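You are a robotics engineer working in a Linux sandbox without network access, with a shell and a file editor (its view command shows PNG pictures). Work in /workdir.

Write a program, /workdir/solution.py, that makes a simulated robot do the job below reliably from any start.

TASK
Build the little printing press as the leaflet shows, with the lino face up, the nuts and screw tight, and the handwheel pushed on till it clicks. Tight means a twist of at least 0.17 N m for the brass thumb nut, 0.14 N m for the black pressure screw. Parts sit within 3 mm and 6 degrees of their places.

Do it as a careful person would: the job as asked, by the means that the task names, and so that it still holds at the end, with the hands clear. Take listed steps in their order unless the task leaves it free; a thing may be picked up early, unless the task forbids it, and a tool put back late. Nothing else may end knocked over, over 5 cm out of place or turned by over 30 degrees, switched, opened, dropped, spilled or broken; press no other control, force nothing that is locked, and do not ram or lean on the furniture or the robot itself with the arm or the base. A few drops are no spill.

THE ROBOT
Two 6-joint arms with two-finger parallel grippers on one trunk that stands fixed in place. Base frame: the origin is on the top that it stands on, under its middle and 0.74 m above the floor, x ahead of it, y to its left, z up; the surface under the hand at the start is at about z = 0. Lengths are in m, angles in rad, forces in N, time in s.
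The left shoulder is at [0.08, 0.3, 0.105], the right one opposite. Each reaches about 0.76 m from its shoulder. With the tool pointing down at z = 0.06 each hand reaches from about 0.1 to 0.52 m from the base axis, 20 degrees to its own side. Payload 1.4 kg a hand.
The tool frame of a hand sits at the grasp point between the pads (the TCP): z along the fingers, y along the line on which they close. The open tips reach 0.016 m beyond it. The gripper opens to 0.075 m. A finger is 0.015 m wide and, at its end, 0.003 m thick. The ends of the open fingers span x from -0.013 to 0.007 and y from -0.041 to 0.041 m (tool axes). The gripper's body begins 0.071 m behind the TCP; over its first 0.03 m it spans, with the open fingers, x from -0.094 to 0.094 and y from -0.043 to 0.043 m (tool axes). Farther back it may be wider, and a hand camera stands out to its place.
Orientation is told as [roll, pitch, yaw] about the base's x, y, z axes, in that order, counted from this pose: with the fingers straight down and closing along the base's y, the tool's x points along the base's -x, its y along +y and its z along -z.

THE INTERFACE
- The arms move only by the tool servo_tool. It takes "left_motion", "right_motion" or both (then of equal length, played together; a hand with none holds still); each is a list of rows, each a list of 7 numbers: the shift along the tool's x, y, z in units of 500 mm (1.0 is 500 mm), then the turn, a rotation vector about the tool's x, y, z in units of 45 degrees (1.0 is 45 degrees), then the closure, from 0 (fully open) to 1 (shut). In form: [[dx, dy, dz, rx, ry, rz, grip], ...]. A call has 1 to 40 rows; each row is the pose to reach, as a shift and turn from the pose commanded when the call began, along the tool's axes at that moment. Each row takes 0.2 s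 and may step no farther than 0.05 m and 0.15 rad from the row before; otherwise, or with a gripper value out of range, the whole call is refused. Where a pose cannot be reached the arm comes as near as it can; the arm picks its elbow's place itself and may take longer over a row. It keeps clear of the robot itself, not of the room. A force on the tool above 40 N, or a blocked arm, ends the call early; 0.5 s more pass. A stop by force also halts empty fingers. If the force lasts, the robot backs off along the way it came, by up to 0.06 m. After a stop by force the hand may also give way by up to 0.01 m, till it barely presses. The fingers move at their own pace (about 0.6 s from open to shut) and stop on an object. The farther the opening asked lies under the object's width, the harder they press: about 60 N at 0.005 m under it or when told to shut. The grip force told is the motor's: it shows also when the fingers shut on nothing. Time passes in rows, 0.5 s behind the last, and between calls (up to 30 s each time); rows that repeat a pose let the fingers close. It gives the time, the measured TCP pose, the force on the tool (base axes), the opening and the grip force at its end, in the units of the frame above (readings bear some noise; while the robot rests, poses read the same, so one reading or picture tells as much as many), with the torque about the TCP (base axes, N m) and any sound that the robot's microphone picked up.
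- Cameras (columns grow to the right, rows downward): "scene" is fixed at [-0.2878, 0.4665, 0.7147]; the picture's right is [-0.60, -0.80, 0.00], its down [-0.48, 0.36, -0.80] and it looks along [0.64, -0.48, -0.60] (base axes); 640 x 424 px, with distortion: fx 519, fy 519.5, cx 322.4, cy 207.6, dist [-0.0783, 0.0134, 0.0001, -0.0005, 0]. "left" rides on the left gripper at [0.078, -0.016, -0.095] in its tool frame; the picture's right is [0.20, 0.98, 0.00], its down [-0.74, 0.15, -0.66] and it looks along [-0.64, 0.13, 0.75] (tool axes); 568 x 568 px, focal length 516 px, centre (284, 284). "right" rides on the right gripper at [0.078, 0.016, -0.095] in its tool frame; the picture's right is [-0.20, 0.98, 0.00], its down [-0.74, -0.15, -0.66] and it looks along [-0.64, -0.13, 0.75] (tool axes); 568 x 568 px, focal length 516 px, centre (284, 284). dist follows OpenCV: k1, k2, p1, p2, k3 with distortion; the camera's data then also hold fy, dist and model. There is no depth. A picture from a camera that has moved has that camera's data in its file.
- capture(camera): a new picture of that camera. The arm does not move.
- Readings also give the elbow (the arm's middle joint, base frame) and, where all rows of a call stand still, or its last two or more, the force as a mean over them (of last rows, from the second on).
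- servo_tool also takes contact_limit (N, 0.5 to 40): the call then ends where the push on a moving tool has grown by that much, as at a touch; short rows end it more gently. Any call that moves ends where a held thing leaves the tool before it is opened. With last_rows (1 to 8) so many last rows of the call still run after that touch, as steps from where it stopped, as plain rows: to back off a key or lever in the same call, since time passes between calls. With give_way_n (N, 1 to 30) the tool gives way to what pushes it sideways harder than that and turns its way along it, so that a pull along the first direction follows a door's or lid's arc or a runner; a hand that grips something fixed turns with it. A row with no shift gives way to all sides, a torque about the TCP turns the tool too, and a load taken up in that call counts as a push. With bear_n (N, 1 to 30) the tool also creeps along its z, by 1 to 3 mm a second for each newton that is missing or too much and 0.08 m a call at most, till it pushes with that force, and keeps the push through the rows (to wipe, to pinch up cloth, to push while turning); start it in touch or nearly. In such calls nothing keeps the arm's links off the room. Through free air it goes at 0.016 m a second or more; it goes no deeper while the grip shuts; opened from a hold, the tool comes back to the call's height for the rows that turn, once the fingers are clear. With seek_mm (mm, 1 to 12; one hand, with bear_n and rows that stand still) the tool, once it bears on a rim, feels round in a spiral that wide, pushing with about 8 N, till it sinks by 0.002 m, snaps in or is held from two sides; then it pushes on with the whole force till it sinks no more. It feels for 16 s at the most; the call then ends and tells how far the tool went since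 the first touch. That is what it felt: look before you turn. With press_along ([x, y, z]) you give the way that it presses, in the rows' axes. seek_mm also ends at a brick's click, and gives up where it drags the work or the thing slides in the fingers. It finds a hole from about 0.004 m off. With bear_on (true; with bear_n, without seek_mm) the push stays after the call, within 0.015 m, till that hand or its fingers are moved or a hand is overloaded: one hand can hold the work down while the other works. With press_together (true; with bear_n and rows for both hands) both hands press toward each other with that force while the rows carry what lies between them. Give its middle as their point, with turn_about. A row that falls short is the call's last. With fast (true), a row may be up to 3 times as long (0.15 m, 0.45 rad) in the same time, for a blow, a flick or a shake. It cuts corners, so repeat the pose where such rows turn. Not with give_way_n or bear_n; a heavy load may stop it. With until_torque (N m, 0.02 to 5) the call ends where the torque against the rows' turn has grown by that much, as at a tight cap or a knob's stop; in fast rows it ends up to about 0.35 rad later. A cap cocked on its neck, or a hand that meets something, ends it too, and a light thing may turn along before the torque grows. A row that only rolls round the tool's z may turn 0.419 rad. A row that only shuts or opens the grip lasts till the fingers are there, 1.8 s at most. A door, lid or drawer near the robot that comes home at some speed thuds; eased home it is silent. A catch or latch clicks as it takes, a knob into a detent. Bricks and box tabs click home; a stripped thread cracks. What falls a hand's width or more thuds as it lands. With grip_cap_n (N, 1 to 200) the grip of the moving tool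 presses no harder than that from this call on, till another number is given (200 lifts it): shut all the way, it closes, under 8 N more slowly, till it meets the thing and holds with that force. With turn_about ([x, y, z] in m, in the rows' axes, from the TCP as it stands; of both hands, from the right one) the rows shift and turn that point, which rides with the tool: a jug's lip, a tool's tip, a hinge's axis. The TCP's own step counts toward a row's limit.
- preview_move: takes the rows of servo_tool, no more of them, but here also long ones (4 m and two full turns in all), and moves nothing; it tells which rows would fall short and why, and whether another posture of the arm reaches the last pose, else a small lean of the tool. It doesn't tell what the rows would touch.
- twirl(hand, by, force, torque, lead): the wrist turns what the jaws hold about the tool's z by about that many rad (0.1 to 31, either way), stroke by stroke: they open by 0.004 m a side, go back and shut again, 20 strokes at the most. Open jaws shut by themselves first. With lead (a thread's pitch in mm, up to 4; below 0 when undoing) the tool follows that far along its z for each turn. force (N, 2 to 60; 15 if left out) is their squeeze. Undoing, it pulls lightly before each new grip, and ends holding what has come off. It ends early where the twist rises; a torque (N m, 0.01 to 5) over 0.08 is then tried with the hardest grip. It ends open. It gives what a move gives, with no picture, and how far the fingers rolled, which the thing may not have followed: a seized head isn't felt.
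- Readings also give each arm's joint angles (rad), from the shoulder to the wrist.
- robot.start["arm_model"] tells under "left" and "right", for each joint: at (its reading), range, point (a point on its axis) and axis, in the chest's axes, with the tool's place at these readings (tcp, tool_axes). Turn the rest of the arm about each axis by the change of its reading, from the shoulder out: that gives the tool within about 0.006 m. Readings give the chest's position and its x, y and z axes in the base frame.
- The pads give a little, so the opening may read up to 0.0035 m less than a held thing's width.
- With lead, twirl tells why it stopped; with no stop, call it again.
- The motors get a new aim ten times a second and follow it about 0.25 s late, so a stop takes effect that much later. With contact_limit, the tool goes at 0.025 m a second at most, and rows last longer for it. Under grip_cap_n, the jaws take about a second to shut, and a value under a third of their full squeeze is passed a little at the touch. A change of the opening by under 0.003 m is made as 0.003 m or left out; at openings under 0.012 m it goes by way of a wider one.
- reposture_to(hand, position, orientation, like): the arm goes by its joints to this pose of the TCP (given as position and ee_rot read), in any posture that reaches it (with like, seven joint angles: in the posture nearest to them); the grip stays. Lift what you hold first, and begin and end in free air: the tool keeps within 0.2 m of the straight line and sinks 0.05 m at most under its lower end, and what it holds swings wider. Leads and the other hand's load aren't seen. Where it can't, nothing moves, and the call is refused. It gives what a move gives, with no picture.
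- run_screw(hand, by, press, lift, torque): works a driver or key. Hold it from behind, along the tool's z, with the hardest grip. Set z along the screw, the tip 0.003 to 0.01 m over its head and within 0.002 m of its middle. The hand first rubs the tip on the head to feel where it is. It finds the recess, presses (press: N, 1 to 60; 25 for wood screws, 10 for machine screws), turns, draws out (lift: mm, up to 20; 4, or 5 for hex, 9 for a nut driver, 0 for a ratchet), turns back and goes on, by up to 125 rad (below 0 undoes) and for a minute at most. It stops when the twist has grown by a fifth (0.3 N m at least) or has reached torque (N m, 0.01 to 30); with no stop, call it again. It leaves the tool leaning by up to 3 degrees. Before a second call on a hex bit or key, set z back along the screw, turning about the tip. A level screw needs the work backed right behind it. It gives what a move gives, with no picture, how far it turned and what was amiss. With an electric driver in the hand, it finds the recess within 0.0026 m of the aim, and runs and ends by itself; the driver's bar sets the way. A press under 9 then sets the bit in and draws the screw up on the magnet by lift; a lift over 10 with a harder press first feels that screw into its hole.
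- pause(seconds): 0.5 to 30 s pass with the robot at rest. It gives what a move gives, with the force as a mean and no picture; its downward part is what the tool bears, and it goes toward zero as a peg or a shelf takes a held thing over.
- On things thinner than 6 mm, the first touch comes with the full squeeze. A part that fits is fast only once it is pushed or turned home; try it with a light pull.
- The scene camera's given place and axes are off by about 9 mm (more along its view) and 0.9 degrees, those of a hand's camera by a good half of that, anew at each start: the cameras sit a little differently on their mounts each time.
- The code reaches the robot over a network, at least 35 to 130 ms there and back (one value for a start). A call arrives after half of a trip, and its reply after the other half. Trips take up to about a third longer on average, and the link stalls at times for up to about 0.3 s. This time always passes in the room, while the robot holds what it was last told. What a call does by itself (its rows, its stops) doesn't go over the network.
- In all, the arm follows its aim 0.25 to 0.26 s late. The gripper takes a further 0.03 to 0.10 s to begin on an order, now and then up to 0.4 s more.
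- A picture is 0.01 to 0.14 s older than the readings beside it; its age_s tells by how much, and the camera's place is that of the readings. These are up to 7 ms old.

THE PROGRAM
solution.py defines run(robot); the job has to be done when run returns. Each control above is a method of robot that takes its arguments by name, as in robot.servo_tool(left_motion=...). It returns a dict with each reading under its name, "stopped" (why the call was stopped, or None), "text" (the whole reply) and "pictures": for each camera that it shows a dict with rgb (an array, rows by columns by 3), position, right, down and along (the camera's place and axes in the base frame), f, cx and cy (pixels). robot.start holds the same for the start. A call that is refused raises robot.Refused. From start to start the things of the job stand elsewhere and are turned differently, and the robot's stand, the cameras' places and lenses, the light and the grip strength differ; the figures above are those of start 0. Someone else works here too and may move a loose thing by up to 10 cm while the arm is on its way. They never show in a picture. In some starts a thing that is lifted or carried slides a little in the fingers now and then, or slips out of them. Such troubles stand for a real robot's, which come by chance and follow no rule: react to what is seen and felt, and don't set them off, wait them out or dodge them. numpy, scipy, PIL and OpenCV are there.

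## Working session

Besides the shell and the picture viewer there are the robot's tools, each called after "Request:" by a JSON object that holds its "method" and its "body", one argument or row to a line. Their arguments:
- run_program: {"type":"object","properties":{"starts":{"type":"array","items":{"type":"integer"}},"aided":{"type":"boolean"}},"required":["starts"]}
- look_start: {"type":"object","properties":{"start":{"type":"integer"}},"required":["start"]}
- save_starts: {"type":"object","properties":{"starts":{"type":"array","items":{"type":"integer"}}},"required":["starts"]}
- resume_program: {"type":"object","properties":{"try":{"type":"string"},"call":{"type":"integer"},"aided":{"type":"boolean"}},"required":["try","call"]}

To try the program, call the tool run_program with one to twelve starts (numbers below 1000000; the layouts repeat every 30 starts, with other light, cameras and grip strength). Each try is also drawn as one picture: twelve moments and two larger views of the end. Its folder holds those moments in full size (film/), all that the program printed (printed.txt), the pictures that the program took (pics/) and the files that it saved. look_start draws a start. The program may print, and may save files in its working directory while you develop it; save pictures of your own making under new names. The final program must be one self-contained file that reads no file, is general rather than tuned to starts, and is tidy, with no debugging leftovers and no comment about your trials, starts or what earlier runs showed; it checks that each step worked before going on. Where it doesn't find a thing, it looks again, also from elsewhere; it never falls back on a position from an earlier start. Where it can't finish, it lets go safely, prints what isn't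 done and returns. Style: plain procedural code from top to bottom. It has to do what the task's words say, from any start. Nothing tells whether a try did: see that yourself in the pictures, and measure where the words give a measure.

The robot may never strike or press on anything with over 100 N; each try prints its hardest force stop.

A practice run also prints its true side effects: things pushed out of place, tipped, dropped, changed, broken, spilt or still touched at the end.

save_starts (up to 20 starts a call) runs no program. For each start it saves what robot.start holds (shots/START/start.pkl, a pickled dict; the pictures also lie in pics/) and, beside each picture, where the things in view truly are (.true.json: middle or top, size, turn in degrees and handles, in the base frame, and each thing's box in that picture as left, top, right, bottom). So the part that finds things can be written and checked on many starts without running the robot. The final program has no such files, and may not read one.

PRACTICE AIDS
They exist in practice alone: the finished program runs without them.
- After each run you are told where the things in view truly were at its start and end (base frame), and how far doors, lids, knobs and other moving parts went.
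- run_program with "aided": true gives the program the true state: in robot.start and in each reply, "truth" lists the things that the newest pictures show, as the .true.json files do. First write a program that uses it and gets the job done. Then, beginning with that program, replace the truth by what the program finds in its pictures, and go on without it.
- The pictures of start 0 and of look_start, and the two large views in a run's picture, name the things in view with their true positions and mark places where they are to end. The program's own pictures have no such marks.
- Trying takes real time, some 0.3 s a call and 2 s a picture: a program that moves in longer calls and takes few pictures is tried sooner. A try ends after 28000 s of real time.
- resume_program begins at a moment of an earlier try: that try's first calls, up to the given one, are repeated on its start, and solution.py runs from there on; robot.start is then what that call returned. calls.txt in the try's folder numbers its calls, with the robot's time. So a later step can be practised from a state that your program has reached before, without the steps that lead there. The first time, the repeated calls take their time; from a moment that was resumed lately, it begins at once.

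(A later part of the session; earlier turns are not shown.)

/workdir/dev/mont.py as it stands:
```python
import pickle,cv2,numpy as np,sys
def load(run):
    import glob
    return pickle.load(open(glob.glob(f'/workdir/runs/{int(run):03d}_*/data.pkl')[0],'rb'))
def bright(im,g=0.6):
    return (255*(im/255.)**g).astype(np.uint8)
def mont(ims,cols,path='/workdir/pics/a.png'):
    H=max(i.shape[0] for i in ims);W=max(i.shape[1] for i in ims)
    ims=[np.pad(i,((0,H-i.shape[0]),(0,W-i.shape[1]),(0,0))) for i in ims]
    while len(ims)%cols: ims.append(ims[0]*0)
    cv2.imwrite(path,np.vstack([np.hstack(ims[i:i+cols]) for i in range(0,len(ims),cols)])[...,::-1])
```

Request:
{"method": "run_program", "body": {
  "starts": [19],
  "aided": true
}}

```text
start 19: the program ran to its end; ended at 106 s after 63 calls; force stops 0; side effects: none; picture: runs/012_start19/film.png
truly, at the start (base frame, m): bronze fork bearing middle [0.183, 0.055, 0.009], turned 163.0 degrees; black pressure block middle [0.333, 0.15, 0.014], turned 101.0 degrees; bronze fork bearing middle [0.231, 0.133, 0.024], turned -84.0 degrees; black pressure block middle [0.417, -0.147, 0.014], turned 45.0 degrees; steel roller middle [0.26, -0.237, 0.026], turned 152.0 degrees; press bed middle [0.39, 0.27, 0.021], turned -90.0 degrees; lino block middle [0.138, 0.231, 0.007], turned -176.0 degrees; black rubber roller middle [0.35, -0.225, 0.026], turned 171.0 degrees; steel yoke middle [0.4, 0.135, 0.021], turned -90.0 degrees; green bridge plate middle [0.536, -0.311, 0.011], turned -44.0 degrees; brass thumb nut middle [0.434, -0.409, 0.013], turned 21.0 degrees; brass thumb nut middle [0.389, -0.339, 0.013], turned 142.0 degrees; black pressure screw middle [0.506, 0.169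, 0.015], turned 162.0 degrees; red handwheel middle [0.326, -0.342, 0.034], turned -180.0 degrees; press frame middle [0.38, -0.03, 0.079], turned -90.0 degrees; press parts board middle [0.36, -0.03, 0.015], turned -90.0 degrees
truly, at the end (base frame, m): bronze fork bearing middle [0.183, 0.055, 0.009], turned 163.0 degrees; black pressure block middle [0.333, 0.15, 0.014], turned 101.0 degrees; bronze fork bearing middle [0.234, 0.125, 0.024], turned -131.0 degrees; black pressure block middle [0.417, -0.147, 0.014], turned 45.0 degrees; steel roller middle [0.26, -0.237, 0.026], turned 151.0 degrees; press bed middle [0.39, 0.27, 0.021], turned -90.0 degrees; lino block middle [0.138, 0.231, 0.007], turned -176.0 degrees; black rubber roller middle [0.35, -0.225, 0.026], turned 171.0 degrees; steel yoke middle [0.4, 0.135, 0.021], turned -90.0 degrees; green bridge plate middle [0.536, -0.311, 0.011], turned -44.0 degrees; brass thumb nut middle [0.434, -0.409, 0.013], turned 21.0 degrees; brass thumb nut middle [0.389, -0.339, 0.013], turned 142.0 degrees; black pressure screw middle [0.506, 0.169, 0.015], turned 162.0 degrees; red handwheel middle [0.326, -0.342, 0.034], turned -180.0 degrees; folded red t-shirt middle [0.3, -0.565, 0.031], turned -89.0 degrees; folded red t-shirt middle [0.31, -0.561, 0.01], turned -91.0 degrees
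STOP None ["left hand out of reach, approached as far as the arm can: row 11 (row 11: the arm would meet the robot's body; short by 0.001 m and 0.052 rad)"]
STOP None ["left hand out of reach, approached as far as the arm can: row 1 (row 1: the arm would meet the robot's body; short by 0.001 m and 0.105 rad)"]
STOP None ["left hand out of reach, approached as far as the arm can: row 7 (row 7: the arm would meet the robot's body; short by 0.001 m and 0.105 rad)"]
STOP None ["right hand out of reach, approached as far as the arm can: row 9 (row 9: the arm would meet the robot's body; short by 0.003 m and 0.052 rad)"]
STOP None ["right hand out of reach, approached as far as the arm can: row 2 (row 2: the arm would meet the robot's body; short by 0.003 m and 0.07 rad)"]
refused it found no way there; nothing moved
```

```bash
cd /workdir/dev; python3 -c "
from mont import *
S=load(12)['shots']; print([(i,s['tag'][:14]) for i,s in enumerate(S)])
a=[s for s in S if s['h']=='left'];b=[s for s in S if s['h']=='right']
mont([cv2.resize(bright(s['pic']['rgb'][30:260,170:400][::-1,::-1]),None,fx=1.35,fy=1.35,interpolation=cv2.INTER_CUBIC) for s in a],6)
mont([bright(s['pic']['rgb'][10:300,90:470][::-1,::-1]) for s in b],5,'/workdir/pics/b.png')
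"
```

```text
[(0, 'bronze fork be'), (1, 'bronze fork be'), (2, 'bronze fork be'), (3, 'bronze fork be'), (4, 'bronze fork be'), (5, 'black pressure'), (6, 'black pressure'), (7, 'black pressure'), (8, 'black pressure'), (9, 'black pressure'), (10, 'bronze fork be'), (11, 'bronze fork be'), (12, 'black pressure'), (13, 'black pressure'), (14, 'black pressure'), (15, 'steel roller'), (16, 'black rubber r'), (17, 'black rubber r'), (18, 'black rubber r'), (19, 'green bridge p'), (20, 'green bridge p'), (21, 'green bridge p'), (22, 'red handwheel'), (23, 'red handwheel'), (24, 'red handwheel')]
```

View /workdir/pics/a.png

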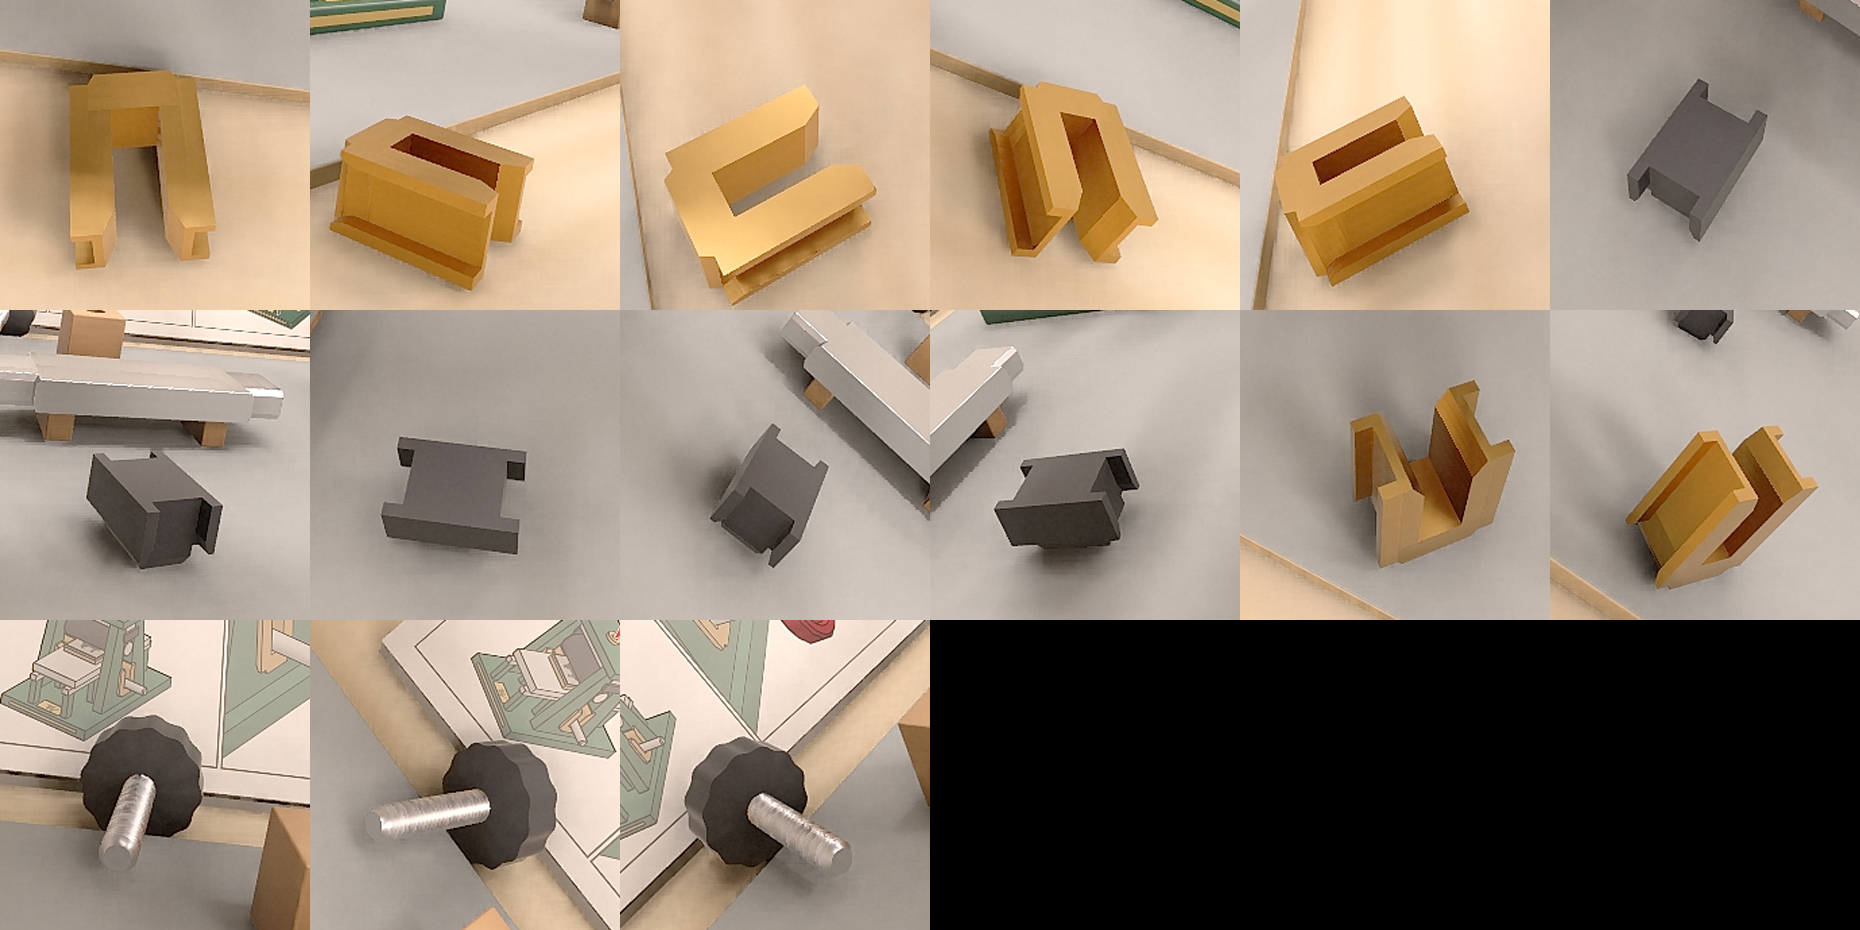

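View /workdir/pics/b.png

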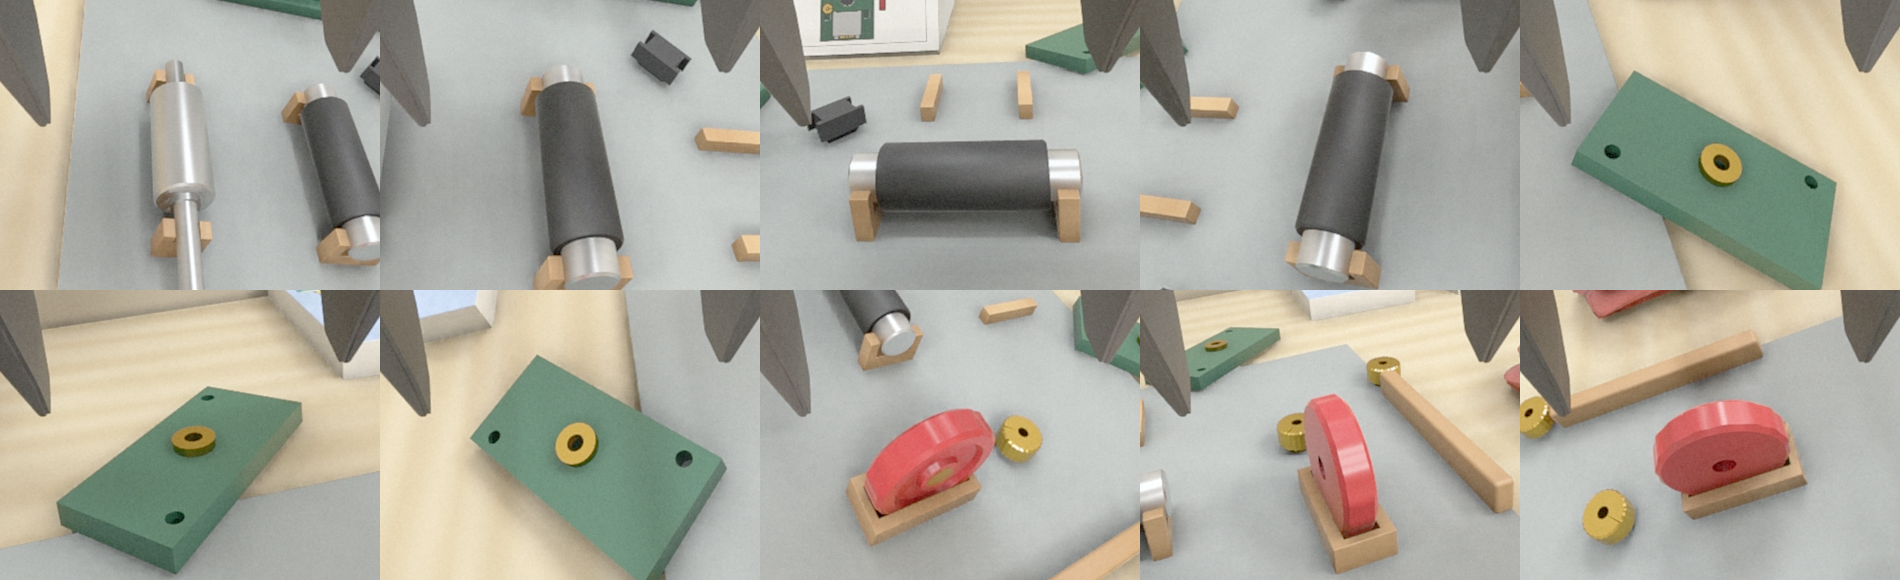

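```bash
cd /workdir; ls; ls dev runs; cat dev/lib0.py
```

```text
dev
pics
runs
shots
solution.py
start0
tools_ls.py
dev:
ba.pkl
ba.py
ba2.pkl
ba3.pkl
f1.py
f2.py
f3.py
f4.py
f5.py
f6.py
fp.pkl
fp2.pkl
g1.py
g2.py
g3.py
gp.pkl
gp2.pkl
kin.py
lay.py
lib0.py
models0.py
mont.py
poses9.pkl
views9.pkl
vis0.py

runs:
002_start1
004_start2
005_start2
006_start2
007_start6
008_start2
008_start6
009_start1
009_start13
009_start25
009_start8
010_start3
011_start25
012_start19
import numpy as np, cv2, json, pickle, time
from scipy.spatial.transform import Rotation as Rot
R0=np.diag([-1.,1,-1])
def rpy2R(e): return Rot.from_euler('xyz',e).as_matrix()@R0
def R2rpy(R): return Rot.from_matrix(R@R0).as_euler('xyz')
def rod(a,t):
    K=np.array([[0,-a[2],a[1]],[a[2],0,-a[0]],[-a[1],a[0],0]])
    return np.eye(3)+np.sin(t)*K+(1-np.cos(t))*K@K
J=[0,1,3,4,5,6]
class Arm:
    def __init__(s,m,chest):
        s.at=np.array(m['at'])[J]; s.rng=np.array(m['range'])[J]
        s.pt=np.array(m['point'])[J]+chest; s.ax=np.array(m['axis'])[J]; s.ax/=np.linalg.norm(s.ax,axis=1)[:,None]
        s.tcp=np.array(m['tcp'])+chest; s.R=Rot.from_matrix(np.array(m['tool_axes']).T).as_matrix()
    def fk(s,q,jac=False):
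        R=np.eye(3);t=np.zeros(3);P=[];A=[]
        for i in range(6):
            P.append(R@s.pt[i]+t);A.append(R@s.ax[i])
            Ri=rod(s.ax[i],q[i]-s.at[i])
            t=t+R@(s.pt[i]-Ri@s.pt[i]);R=R@Ri
        p=R@s.tcp+t
        if jac:
            P=np.array(P);A=np.array(A)
            return p,R@s.R,np.vstack([np.cross(A,p-P).T,A.T]),P,A
        return p,R@s.R
    def ik(s,p,R,q=None):
        q=(s.at if q is None else q).copy()
        for _ in range(60):
            pp,RR,Jm,_,_=s.fk(q,True)
            e=np.r_[p-pp,Rot.from_matrix(R@RR.T).as_rotvec()]
            if np.abs(e).max()<1e-6: return q,True
            d=np.linalg.solve(Jm.T@Jm+1e-6*np.eye(6),Jm.T@e)
            q+=d*min(1,0.4/np.abs(d).max())
        return q,False
    def margin(s,q): return np.minimum(q-s.rng[:,0],s.rng[:,1]-q)
class Bot:
    def __init__(s,robot):
        s.r=robot; s.last=robot.start; st=robot.start
        s.arm={h:Arm(st['arm_model'][h],np.array(st['chest position'])) for h in('left','right')}
        s.cmd={h:(np.array([0.4,0.295*(1 if h=='left' else -1),0.125]),rpy2R([0,0,0])) for h in('left','right')}
        s.g={'left':0,'right':0}; s.log=[]; s.shots=[]
    def q(s,h): return np.array(s.last[h+'_joint angles'])[J]
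    def pose(s,h): return np.array(s.last[h+'_position']),rpy2R(s.last[h+'_ee_rot'])
    def rows(s,h,poses,g=None,**kw):
        if g is not None: s.g[h]=g
        for i in range(0,len(poses),40):
            p0,Ra=s.cmd[h]
            rows=[[*(Ra.T@(p-p0)/0.5),*(Rot.from_matrix(Ra.T@R).as_rotvec()/(np.pi/4)),s.g[h]] for p,R in poses[i:i+40]]
            r=s.r.servo_tool(**{h+'_motion':[[float(x) for x in a] for a in rows]},**kw); s.last=r
            s.cmd[h]=poses[i:i+40][-1]
            s.log.append(dict(h=h,cmd=s.cmd[h],r={k:v for k,v in r.items() if k!='pictures'}))
            if r['stopped'] or 'out of reach' in r['text']: 
                print('STOP',r['stopped'],[l for l in r['text'].split('\n') if 'reach' in l])
                if not kw: s.sync(h); return None
        return r
    def sync(s,h):
        p,R=s.pose(h); q,_=s.arm[h].ik(p,R,s.q(h)); q=np.clip(q,s.arm[h].rng[:,0]+0.03,s.arm[h].rng[:,1]-0.03); p,R=s.arm[h].fk(q)
        try: s.last=s.r.reposture_to(hand=h,position=[float(x) for x in p],orientation=[float(x) for x in R2rpy(R)])
        except s.r.Refused as e: print('refused',e)
        s.cmd[h]=(p,R)
    def jmove(s,h,p,R,g=None,hold=1):
        a=s.arm[h]; q0,_=a.ik(*s.cmd[h],s.q(h)); q1,ok=a.ik(np.array(p,float),R,q0)
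        if not ok or a.margin(q1).min()<0.005: return None
        n=1
        while True:
            P=[a.fk(q0+(q1-q0)*k/n) for k in range(n+1)]
            if max(max(np.linalg.norm(u[0]-v[0])/0.04,Rot.from_matrix(u[1].T@v[1]).magnitude()/0.12) for u,v in zip(P,P[1:]))<1: break
            n+=1
        return s.rows(h,P[1:]+P[-1:]*hold,g)
    def lmove(s,h,p,R=None,g=None,step=0.03,hold=1,**kw):
        p0,Ra=s.cmd[h]; R=Ra if R is None else R; p=np.array(p,float)
        rv=Rot.from_matrix(Ra.T@R).as_rotvec()
        n=int(max(np.linalg.norm(p-p0)/step,np.linalg.norm(rv)/0.12))+1
        P=[(p0+(p-p0)*k/n,Ra@Rot.from_rotvec(rv*k/n).as_matrix()) for k in range(1,n+1)]
        return s.rows(h,P+P[-1:]*hold,g,**kw)
    def shot(s,h,tag=''):
        r=s.r.capture(camera=h); pic=r['pictures'][h]
        d=dict(tag=tag,h=h,pic={k:v for k,v in pic.items()},truth=r.get('truth'),read={k:v for k,v in s.last.items() if k not in('pictures','truth')},cmd=s.cmd.get(h))
        s.shots.append(d); return d
    def save(s):
        pickle.dump(dict(log=s.log,shots=s.shots,start={k:v for k,v in s.r.start.items()}),open('data.pkl','wb'))
CAMP={'left':np.array([0.078,-0.016,-0.095]),'right':np.array([0.078,0.016,-0.095])}
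def radial(h,p,pitch,roll_z=0):
    """tool leaning outward from the arm's base by pitch, turned about its own z"""
    az=np.arctan2(p[1]-(0.3 if h=='left' else -0.3),p[0]-0.06)
    return rpy2R([0,-pitch,az])@rod([0,0,1],roll_z)
CAMA={'left':np.array([[0.2,0.98,0],[-0.74,0.15,-0.66],[-0.64,0.13,0.75]]),'right':np.array([[-0.2,0.98,0],[-0.74,-0.15,-0.66],[-0.64,-0.13,0.75]])}
def viewpose(h,target,dist,R,row=200):
    ray=CAMA[h][2]+CAMA[h][1]*(row-284)/516; ray/=np.linalg.norm(ray)
    return np.array(target)-R@(CAMP[h]+ray*dist),R
```

```bash
cd /workdir; cat dev/vis0.py; cat dev/models0.py; cat dev/mont.py; cat dev/lay.py; cat dev/kin.py
```

```text
import numpy as np, cv2
from scipy.spatial import ConvexHull
from scipy.spatial.transform import Rotation as Rot
from lib0 import *
def T(R=np.eye(3),p=(0,0,0)):
    M=np.eye(4);M[:3,:3]=R;M[:3,3]=p;return M
def inv(M): return T(M[:3,:3].T,-M[:3,:3].T@M[:3,3])
def ap(M,P): return P@M[:3,:3].T+M[:3,3]
def box(x0,x1,y0,y1,z0,z1): return np.array([[x,y,z] for x in(x0,x1) for y in(y0,y1) for z in(z0,z1)],float)
def cyl(r,z0,z1,x=0,y=0,n=32,r1=None):
    a=np.arange(n)*2*np.pi/n
    return np.vstack([np.c_[x+rr*np.cos(a),y+rr*np.sin(a),np.full(n,z)] for rr,z in((r,z0),(r if r1 is None else r1,z1))])
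def topo(V):
    H=ConvexHull(V); eq=H.equations
    E=[]
    for i,(s,nb) in enumerate(zip(H.simplices,H.neighbors)):
        for k in range(3):
            j=nb[k]
            if j>i and eq[i,:3]@eq[j,:3]<0.99999: E.append((*np.delete(s,k),i,j))
    return np.array(E),eq
class Model:
    """solids: list of (vertices mm); lines: extra polylines (P,normal) mm"""
    def __init__(s,solids,rings=(),step=2.0):
        s.V=[v/1000 for v in solids]
        PL=[];s.first=[];S=[];s.idx=[];off=0
        for k,V in enumerate(s.V):
            E,eq=topo(V); u=np.unique(eq.round(7),axis=0)
            s.first.append(sum(map(len,PL)));PL.append(u)
            for a,b,i,j in E:
                L=np.linalg.norm(V[b]-V[a]); n=max(1,int(round(L*1000/step)))
                for t in (np.arange(n)+0.5)/n:
                    S.append(np.r_[V[a]+(V[b]-V[a])*t,(V[b]-V[a])/L,eq[i,:3],eq[j,:3],k,L/n]);s.idx.append((a+off,b+off,t))
            off+=len(V)
        s.PL=np.vstack(PL); S=np.array(S); s.idx=np.array(s.idx)
        P,n1,n2=S[:,:3],S[:,6:9],S[:,9:12]; e=2e-4
        ins=lambda Q:(np.maximum.reduceat(Q@s.PL[:,:3].T+s.PL[:,3],s.first,axis=1)<0).any(1)
        d=n1-n2;d/=np.linalg.norm(d,axis=1)[:,None]; m=n1+n2;m/=np.linalg.norm(m,axis=1)[:,None]
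        sharp=(n1*n2).sum(1)<0.9
        a,b,c=ins(P+e*d),ins(P-e*d),ins(P+e*m)
        keep=~np.where(sharp,(a^b)|(a&b&c)|(c&a)|(c&b),c)
        s.concave=sharp&c&(a^b)
        keep|=s.concave
        s.S=S[keep];s.idx=s.idx[keep];s.sharp=sharp[keep]
        s.nring=0
        for (cx,cy,cz),r,n in rings:
            n=np.array(n,float);u=np.cross(n,[0.3,0.5,0.8]);u/=np.linalg.norm(u);v=np.cross(n,u);N=max(12,int(6.28*r/step))
            for a in np.arange(N)*2*np.pi/N:
                s.S=np.vstack([s.S,np.r_[(np.array([cx,cy,cz])+r*(np.cos(a)*u+np.sin(a)*v))/1000,-np.sin(a)*u+np.cos(a)*v,n,n,-1,6.28*r/N/1000]]);s.sharp=np.r_[s.sharp,True];s.nring+=1
    def points(s,solids,rings=()):
        V=np.vstack(solids)/1000;a,b,t=s.idx[:,0].astype(int),s.idx[:,1].astype(int),s.idx[:,2:3]
        P=[V[a]*(1-t)+V[b]*t]
        return np.vstack(P+[s.S[len(s.idx):,:3]])
    def blocks(s,eye,P,margin=7e-4):
        D=P-eye;L=np.linalg.norm(D,axis=1,keepdims=True);D=D/L
        num=-(s.PL[:,:3]@eye+s.PL[:,3]+5e-5);den=D@s.PL[:,:3].T
        t=num/np.where(np.abs(den)<1e-9,1e-9,den)
        t0=np.maximum.reduceat(np.where(den<0,t,0),s.first,axis=1);t1=np.minimum.reduceat(np.where(den>=0,t,9),s.first,axis=1)
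        return ((t0<t1)&(t0<L-margin)).any(1)
    def visible(s,eye):
        D=eye-s.S[:,:3];f1=(D*s.S[:,6:9]).sum(1)>0;f2=(D*s.S[:,9:12]).sum(1)>0
        i=np.nonzero((f1^f2)|(f1&f2&s.sharp))[0]
        return i[~s.blocks(eye,s.S[i,:3])]
def camT(pic): 
    R=np.array([pic['right'],pic['down'],pic['along']]).T
    return T(Rot.from_matrix(R).as_matrix(),pic['position'])
def proj(pic,Pc): return Pc[...,:2]/Pc[...,2:3]*pic['f']+[pic['cx']-0.5,pic['cy']-0.5]
def feat(pic):
    if 'feat' not in pic:
        im=cv2.GaussianBlur(pic['rgb'].astype(np.float32),(0,0),0.7)
        pic['feat']=np.sqrt(im+4)*16
    return pic['feat']
def profiles(pic,uv,nrm,R):
    s=np.arange(-R-1,R+1.01,0.5,dtype=np.float32);F=feat(pic);tg=nrm[:,::-1]*[1,-1];acc=0
    for k in(-1.5,0,1.5):
        g=(uv+k*tg)[:,None,:]+s[None,:,None]*nrm[:,None,:]
        acc=acc+cv2.remap(F,g[...,0].astype(np.float32),g[...,1].astype(np.float32),cv2.INTER_LINEAR,borderMode=cv2.BORDER_REPLICATE)
    d=(acc[:,3:-1]-acc[:,1:-3])/3
    return s[2:-2],np.linalg.norm(d,axis=2)
def match(pic,uv,nrm,sig):
    s,g=profiles(pic,uv,nrm,int(max(3,2.5*sig)))
    pk=np.zeros_like(g);pk[:,1:-1]=(g[:,1:-1]>g[:,:-2])&(g[:,1:-1]>=g[:,2:])
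    sc=pk*g**2/(g**2+6**2)*np.exp(-0.5*(s/sig)**2)*(g>2)
    j=np.clip(sc.argmax(1),1,len(s)-2);r=np.arange(len(g))
    a,b,c=g[r,j-1],g[r,j],g[r,j+1]
    return s[j]+0.5*np.clip(0.5*(a-c)/np.minimum(a-2*b+c,-1e-6),-1,1),sc[r,j]
def samples(pic,M,C,others=()):
    """C: model->camera"""
    i=M.visible(inv(C)[:3,3]);P=ap(C,M.S[i,:3]);uv=proj(pic,P)
    t=proj(pic,P+1e-4*M.S[i,3:6]@C[:3,:3].T)-uv;t/=np.linalg.norm(t,axis=1)[:,None]+1e-12
    ok=(uv>4).all(1)&(uv<563).all(1)&(P[:,2]>0.02)
    for Mo,Co in others: ok&=~Mo.blocks(inv(Co)[:3,3],ap(inv(Co),P))
    if 'mask' in pic: ok&=~pic['mask'][uv[:,1].clip(0,567).astype(int),uv[:,0].clip(0,567).astype(int)]
    return i[ok],P[ok],uv[ok],t[ok,::-1]*[1,-1]
def fit(pic,M,C,sigs=(8,8,5,5,3,3,2,1.5,1,1),others=()):
    for sig in sigs:
        i,P,uv,n=samples(pic,M,C,others);d,w=match(pic,uv,n,sig)
        g=np.c_[n,-(n*P[:,:2]).sum(1)/P[:,2]]*pic['f']/P[:,2:3];c=P.mean(0)
        Jm=np.c_[g,np.cross(P-c,g)];x=np.zeros(6)
        for _ in range(4):
            ww=w/(1+((d-Jm@x)/(0.4*sig))**2)
            x=np.linalg.solve((Jm.T*ww)@Jm+np.diag([1e4]*3+[30]*3),(Jm.T*ww)@d)
        R=Rot.from_rotvec(x[3:]).as_matrix();C=T(R,c+x[:3]-R@c)@C
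    return C,w.mean(),np.sqrt((w*d*d).sum()/w.sum())
def overlay(pic,items,scale=2,crop=None,gam=0.6,flip=True,pad=12):
    im=(255*(pic['rgb']/255.)**gam).astype(np.uint8)
    U=[samples(pic,M,C,[o for o in items if o[1] is not C])[2] for M,C in items]
    if crop is None:
        u=np.vstack(U);crop=[int(max(0,u[:,0].min()-pad)),int(max(0,u[:,1].min()-pad)),int(min(568,u[:,0].max()+pad)),int(min(568,u[:,1].max()+pad))]
    im=cv2.resize(im[crop[1]:crop[3],crop[0]:crop[2]],None,fx=scale,fy=scale,interpolation=cv2.INTER_CUBIC)
    for k,uv in enumerate(U):
        for u in uv: cv2.circle(im,tuple((((u-crop[:2]+0.5)*scale-0.5)*16).astype(int)),14,[(255,0,255),(0,255,255),(255,255,0),(0,0,255)][k%4],-1,cv2.LINE_AA,4)
    return np.ascontiguousarray(im[::-1,::-1]) if flip else im
def dimfit(build,par,free,views,iters=6,sigs=(3,2,2,1.5,1,1),step=2.0):
    """views: list of [pic,C]; refines par[free] and the poses"""
    for sig in sigs:
        M=Model(*build(par),step=step);P0=M.points(*build(par));dP=[]
        for k in free:
            q=dict(par);q[k]+=0.1;dP.append((M.points(*build(q))-P0)/0.1)
        Js=[];ds=[];ws=[];cs=[];nv=len(views)
        for vi,(pic,C) in enumerate(views):
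            i,P,uv,n=samples(pic,M,C);d,w=match(pic,uv,n,sig)
            g=np.c_[n,-(n*P[:,:2]).sum(1)/P[:,2]]*pic['f']/P[:,2:3];c=P.mean(0);cs.append(c)
            Jm=np.zeros((len(i),6*nv+len(free)));Jm[:,6*vi:6*vi+6]=np.c_[g,np.cross(P-c,g)]
            for k,D in enumerate(dP): Jm[:,6*nv+k]=(g*(D[i]@C[:3,:3].T)).sum(1)
            Js.append(Jm);ds.append(d);ws.append(w)
        Jm,d,w=np.vstack(Js),np.concatenate(ds),np.concatenate(ws);x=np.zeros(Jm.shape[1])
        for _ in range(4):
            ww=w/(1+((d-Jm@x)/(0.4*sig))**2);H=(Jm.T*ww)@Jm+np.diag(([1e4]*3+[30]*3)*nv+[1.0]*len(free))
            x=np.linalg.solve(H,(Jm.T*ww)@d)
        for vi,v in enumerate(views):
            R=Rot.from_rotvec(x[6*vi+3:6*vi+6]).as_matrix();v[1]=T(R,cs[vi]+x[6*vi:6*vi+3]-R@cs[vi])@v[1]
        for k,dx in zip(free,x[6*nv:]): par[k]+=dx
    sd=np.sqrt(np.diag(np.linalg.inv(H)))[6*nv:]
    print('score %.2f rms %.2f'%(w.mean(),np.sqrt((w*d*d).sum()/w.sum())),' '.join('%s=%.2f(%.2f)'%(k,par[k],s) for k,s in zip(free,sd)))
    return M
from vis0 import *
FP=dict(bx=85,by=56,bz=10,xi=12,xt=26,xf=44,yi=37,yo=49,zt=122,sx=18.5,sy=43,sr=3,sz=146,
  ry0=14,ry1=22,rx0=17,rx1=85,rz0=41,rz1=46,lx0=22,lx1=30,lx2=70,lx3=78,gy=30,gx0=15,gx1=24,gz0=46,gz1=62,fz=20)
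def frame(p):
    g=type('o',(),p);S=[box(-g.bx,g.bx,-g.by,g.by,0,g.bz)]
    for a in(1,-1):
        S.append(cyl(g.sr,g.zt,g.sz,-a*g.sx,a*g.sy,16))
        S.append(box(-g.xi,g.xi,g.yi,g.yo,g.bz,g.fz)*[1,a,1])
        for b in(1,-1):
            m=[a,b,1]
            S.append(np.array([[x,y,z] for x,z in((g.xi,g.bz),(g.xf,g.bz),(g.xt,g.zt),(g.xi,g.zt)) for y in(g.yi,g.yo)])*m)
            S+=[box(g.rx0,g.rx1,g.ry0,g.ry1,g.rz0,g.rz1)*m,box(g.lx0,g.lx1,g.ry0,g.ry1,g.bz,g.rz0)*m,box(g.lx2,g.lx3,g.ry0,g.ry1,g.bz,g.rz0)*m,box(g.gx0,g.gx1,g.gy,g.yi,g.gz0,g.gz1)*m]
    return S,()
FP2=dict(bx=85,by=56,bz=11.5,xi=10.7,xt=26.3,xf=42,yi=35.8,yo=47.6,zt=122,sx=18.8,sy=41.7,sr=3,sz=145.5,ch=1.5,cz=1.5,
  ry0=16,ry1=23.5,rx0=16.5,rx1=84.5,rz0=45,rz1=50,lx0=21.5,lx1=29.5,lx2=70,lx3=79,ly0=16.5,ly1=23.4,gy=29.5,gx0=15,gx1=26,gz0=46,gz1=58,gz2=63,gy2=34,fz=21)
def frame2(p):
    g=type('o',(),p);S=[box(-g.bx,g.bx,-g.by,g.by,0,g.bz)]
    for a in(1,-1):
        S.append(cyl(g.sr,g.zt,g.sz,-a*g.sx,a*g.sy,16))
        S.append(box(-g.xi,g.xi,g.yi,g.yo,g.bz,g.fz)*[1,a,1])
        for b in(1,-1):
            m=[a,b,1]
            S.append(np.array([[x,y,z] for x,z in((g.xi,g.bz),(g.xf,g.bz),(g.xt,g.zt),(g.xi+g.ch,g.zt),(g.xi,g.zt-g.cz)) for y in(g.yi,g.yo)])*m)
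            S+=[box(g.rx0,g.rx1,g.ry0,g.ry1,g.rz0,g.rz1)*m,box(g.lx0,g.lx1,g.ly0,g.ly1,g.bz,g.rz0)*m,box(g.lx2,g.lx3,g.ly0,g.ly1,g.bz,g.rz0)*m]
            S.append(np.array([[x,y,z] for y,z in((g.gy,g.gz0),(g.yi,g.gz0),(g.yi,g.gz2),(g.gy2,g.gz2),(g.gy,g.gz1)) for x in(g.gx0,g.gx1)])*m)
    return S,()
GP=dict(a0=-4,b0=2,t0=2,z1=3,a1=-13,b1=6,z2=-3,t2=5,a3=-42,b3=9,t3=14,z3=-32,a4=-75,b4=12,t4=21,z4=-52,c3=0,c4=0.5)
def finger(p):
    g=type('o',(),p)
    def lin(z,za,zb,u,v): return u+(v-u)*(z-za)/(zb-za)
    def sec(z,a,b,t,c=0): return [[x,y,z] for x in(a,b) for y in(c,t)]
    s0=sec(16,g.a0,g.b0,g.t0);s1=sec(g.z1,g.a1,g.b1,lin(g.z1,16,g.z2,g.t0,g.t2))
    s2=sec(g.z2,lin(g.z2,g.z1,g.z3,g.a1,g.a3),lin(g.z2,g.z1,g.z3,g.b1,g.b3),g.t2)
    s3=sec(g.z3,g.a3,g.b3,g.t3,g.c3);s4=sec(g.z4,g.a4,g.b4,g.t4,g.c4)
    return [np.array(u+v,float) for u,v in((s0,s1),(s1,s2),(s2,s3),(s3,s4))]
def hand(p,w): return [(f+[0,w*500,0])*[1,s,1] for s in(1,-1) for f in finger(p)],()
def mount0(h):
    A=CAMA['left'].copy()
    R=np.array([[0.2033,-0.7385,-0.6428],[0.9791,0.1534,0.1335],[0.0,-0.6565,0.7543]])
    if h=='right': R=R*[[-1,1,1],[1,-1,-1],[1,1,1]]
    return T(Rot.from_matrix(R).as_matrix(),[0.0783,-0.0163*(1 if h=='left' else -1),-0.0953])
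import pickle,cv2,numpy as np,sys
def load(run):
    import glob
    return pickle.load(open(glob.glob(f'/workdir/runs/{int(run):03d}_*/data.pkl')[0],'rb'))
def bright(im,g=0.6):
    return (255*(im/255.)**g).astype(np.uint8)
def mont(ims,cols,path='/workdir/pics/a.png'):
    H=max(i.shape[0] for i in ims);W=max(i.shape[1] for i in ims)
    ims=[np.pad(i,((0,H-i.shape[0]),(0,W-i.shape[1]),(0,0))) for i in ims]
    while len(ims)%cols: ims.append(ims[0]*0)
    cv2.imwrite(path,np.vstack([np.hstack(ims[i:i+cols]) for i in range(0,len(ims),cols)])[...,::-1])
import json,numpy as np,cv2
def layout(s):
    T={}
    for c in ['scene','left','right']:
        for t in json.load(open(f'/workdir/shots/{s%30}/pics/000_{c}.true.json'))['things']:
            T[(t['name'],tuple(t['centre']))]=t
    N={t['name']:t for t in T.values()}
    F=np.array(N['steel yoke']['centre'])-[0.02,0.165,0]
    return F,list(T.values())
if __name__=='__main__':
    ims=[]
    for s in range(30):
        F,T=layout(s)
        im=np.full((230,470,3),255,np.uint8)
        px=lambda p:(int(235-p[1]*400),int(222-p[0]*400))
        def rect(c,sx,sy,yaw,col,th=1):
            a=np.radians(yaw);R=np.array([[np.cos(a),-np.sin(a)],[np.sin(a),np.cos(a)]])
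            P=[px(np.array(c[:2])+R@[i*sx/2,j*sy/2]) for i,j in((1,1),(1,-1),(-1,-1),(-1,1))]
            cv2.fillPoly(im,[np.array(P)],col) if th<0 else cv2.polylines(im,[np.array(P)],True,col,1)
        rect(F-[0.02,0,0],0.3,0.76,0,(200,200,200));rect(F,0.17,0.112,0,(0,100,0))
        for y in(0.3,-0.3): cv2.circle(im,px((0.06,y)),16,(0,0,0),1)
        cv2.circle(im,px((0.04,0)),16,(0,0,0),1)
        col={'bronze':(230,130,0),'black':(0,0,0),'lino':(150,0,150),'green':(0,150,0),'brass':(200,200,0),'red':(255,0,0),'steel':(130,130,130)}
        for t in T:
            n=t['name'];k=n.split()[0]
            if n=='press bed':k='steel'
            if k not in col: continue
            sx,sy,sz=t['size']
            if t['tilt']>60: sy=sz
            rect(t['centre'],sx,sy,t['yaw']+(90 if 'roller' in n and 0 else 0),(0,0,255) if 'screw' in n else col[k],-1)
            if t['tilt'] not in(0,90) or (t['tilt']==90 and k in('bronze','brass')): cv2.putText(im,str(t['tilt']),tuple(np.array(px(t['centre']))+[8,0]),0,0.4,(255,0,0))
            if k in('bronze','lino'):
                r=np.hypot(t['centre'][0]-0.06,t['centre'][1]-0.3)
                if r<0.13 or np.hypot(t['centre'][0]-0.04,t['centre'][1])<0.14: print(s,n,t['centre'],'r %.3f'%r,t['tilt'])
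        cv2.putText(im,str(s),(2,20),0,0.7,(0,0,0),2);im[:,-1]=0;im[-1]=0
        ims.append(im)
    from mont import mont
    mont(ims,4)
import numpy as np, pickle
from scipy.spatial.transform import Rotation as Rot
R0=np.diag([-1.,1,-1])
def rpy2R(e): return Rot.from_euler('xyz',e).as_matrix()@R0
def R2rpy(R): return Rot.from_matrix(R@R0).as_euler('xyz')
def rod(a,t):
    K=np.array([[0,-a[2],a[1]],[a[2],0,-a[0]],[-a[1],a[0],0]])
    return np.eye(3)+np.sin(t)*K+(1-np.cos(t))*K@K
J=[0,1,3,4,5,6]
class Arm:
    def __init__(s,m,chest):
        s.at=np.array(m['at'])[J]; s.rng=np.array(m['range'])[J]
        s.pt=np.array(m['point'])[J]+chest; s.ax=np.array(m['axis'])[J]; s.ax/=np.linalg.norm(s.ax,axis=1)[:,None]
        s.tcp=np.array(m['tcp'])+chest; s.R=Rot.from_matrix(np.array(m['tool_axes']).T).as_matrix()
    def fk(s,q,jac=False):
        R=np.eye(3);t=np.zeros(3);P=[];A=[]
        for i in range(6):
            P.append(R@s.pt[i]+t);A.append(R@s.ax[i])
            Ri=rod(s.ax[i],q[i]-s.at[i])
            t=t+R@(s.pt[i]-Ri@s.pt[i]);R=R@Ri
        p=R@s.tcp+t
        if jac:
            P=np.array(P);A=np.array(A)
            return p,R@s.R,np.vstack([np.cross(A,p-P).T,A.T]),P,A
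        return p,R@s.R
    def ik(s,p,R,q=None):
        q=(s.at if q is None else q).copy()
        for _ in range(60):
            pp,RR,Jm,_,_=s.fk(q,True)
            e=np.r_[p-pp,Rot.from_matrix(R@RR.T).as_rotvec()]
            if np.abs(e).max()<1e-6: return q,True
            d=np.linalg.solve(Jm.T@Jm+1e-6*np.eye(6),Jm.T@e)
            q+=d*min(1,0.4/np.abs(d).max())
        return q,False
    def margin(s,q): return np.minimum(q-s.rng[:,0],s.rng[:,1]-q)
def load(n=0):
    d=pickle.load(open(f'/workdir/shots/{n}/start.pkl','rb'))
    return {h:Arm(d['arm_model'][h],np.array(d['chest position'])) for h in('left','right')}
if __name__=='__main__':
    A=load(); a=A['left']
    for n in range(0,6):
        b=load(n)['left']; p,R,Jm,P,Ax=b.fk(np.array([0,0,np.pi/2,np.pi/2,np.pi/2,0]),True); print(n,p.round(4),R2rpy(R).round(4)); 
        if n==0: print(P.round(4),Ax.round(3))
    for pitch in (0,-0.1,-0.2,-0.35,-0.5):
        out=[]
        for r in np.arange(0.06,0.6,0.04):
            zs=[z for z in np.arange(0,0.45,0.005) for q,ok in [a.ik(np.array([0.06+r,0.3,z]),rpy2R([0,pitch,0]))] if ok and a.margin(q).min()>0]
            out.append('%.2f:%s'%(r,'%.3f-%.3f'%(min(zs),max(zs)) if zs else '-'))
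        print(pitch,' '.join(out))
```

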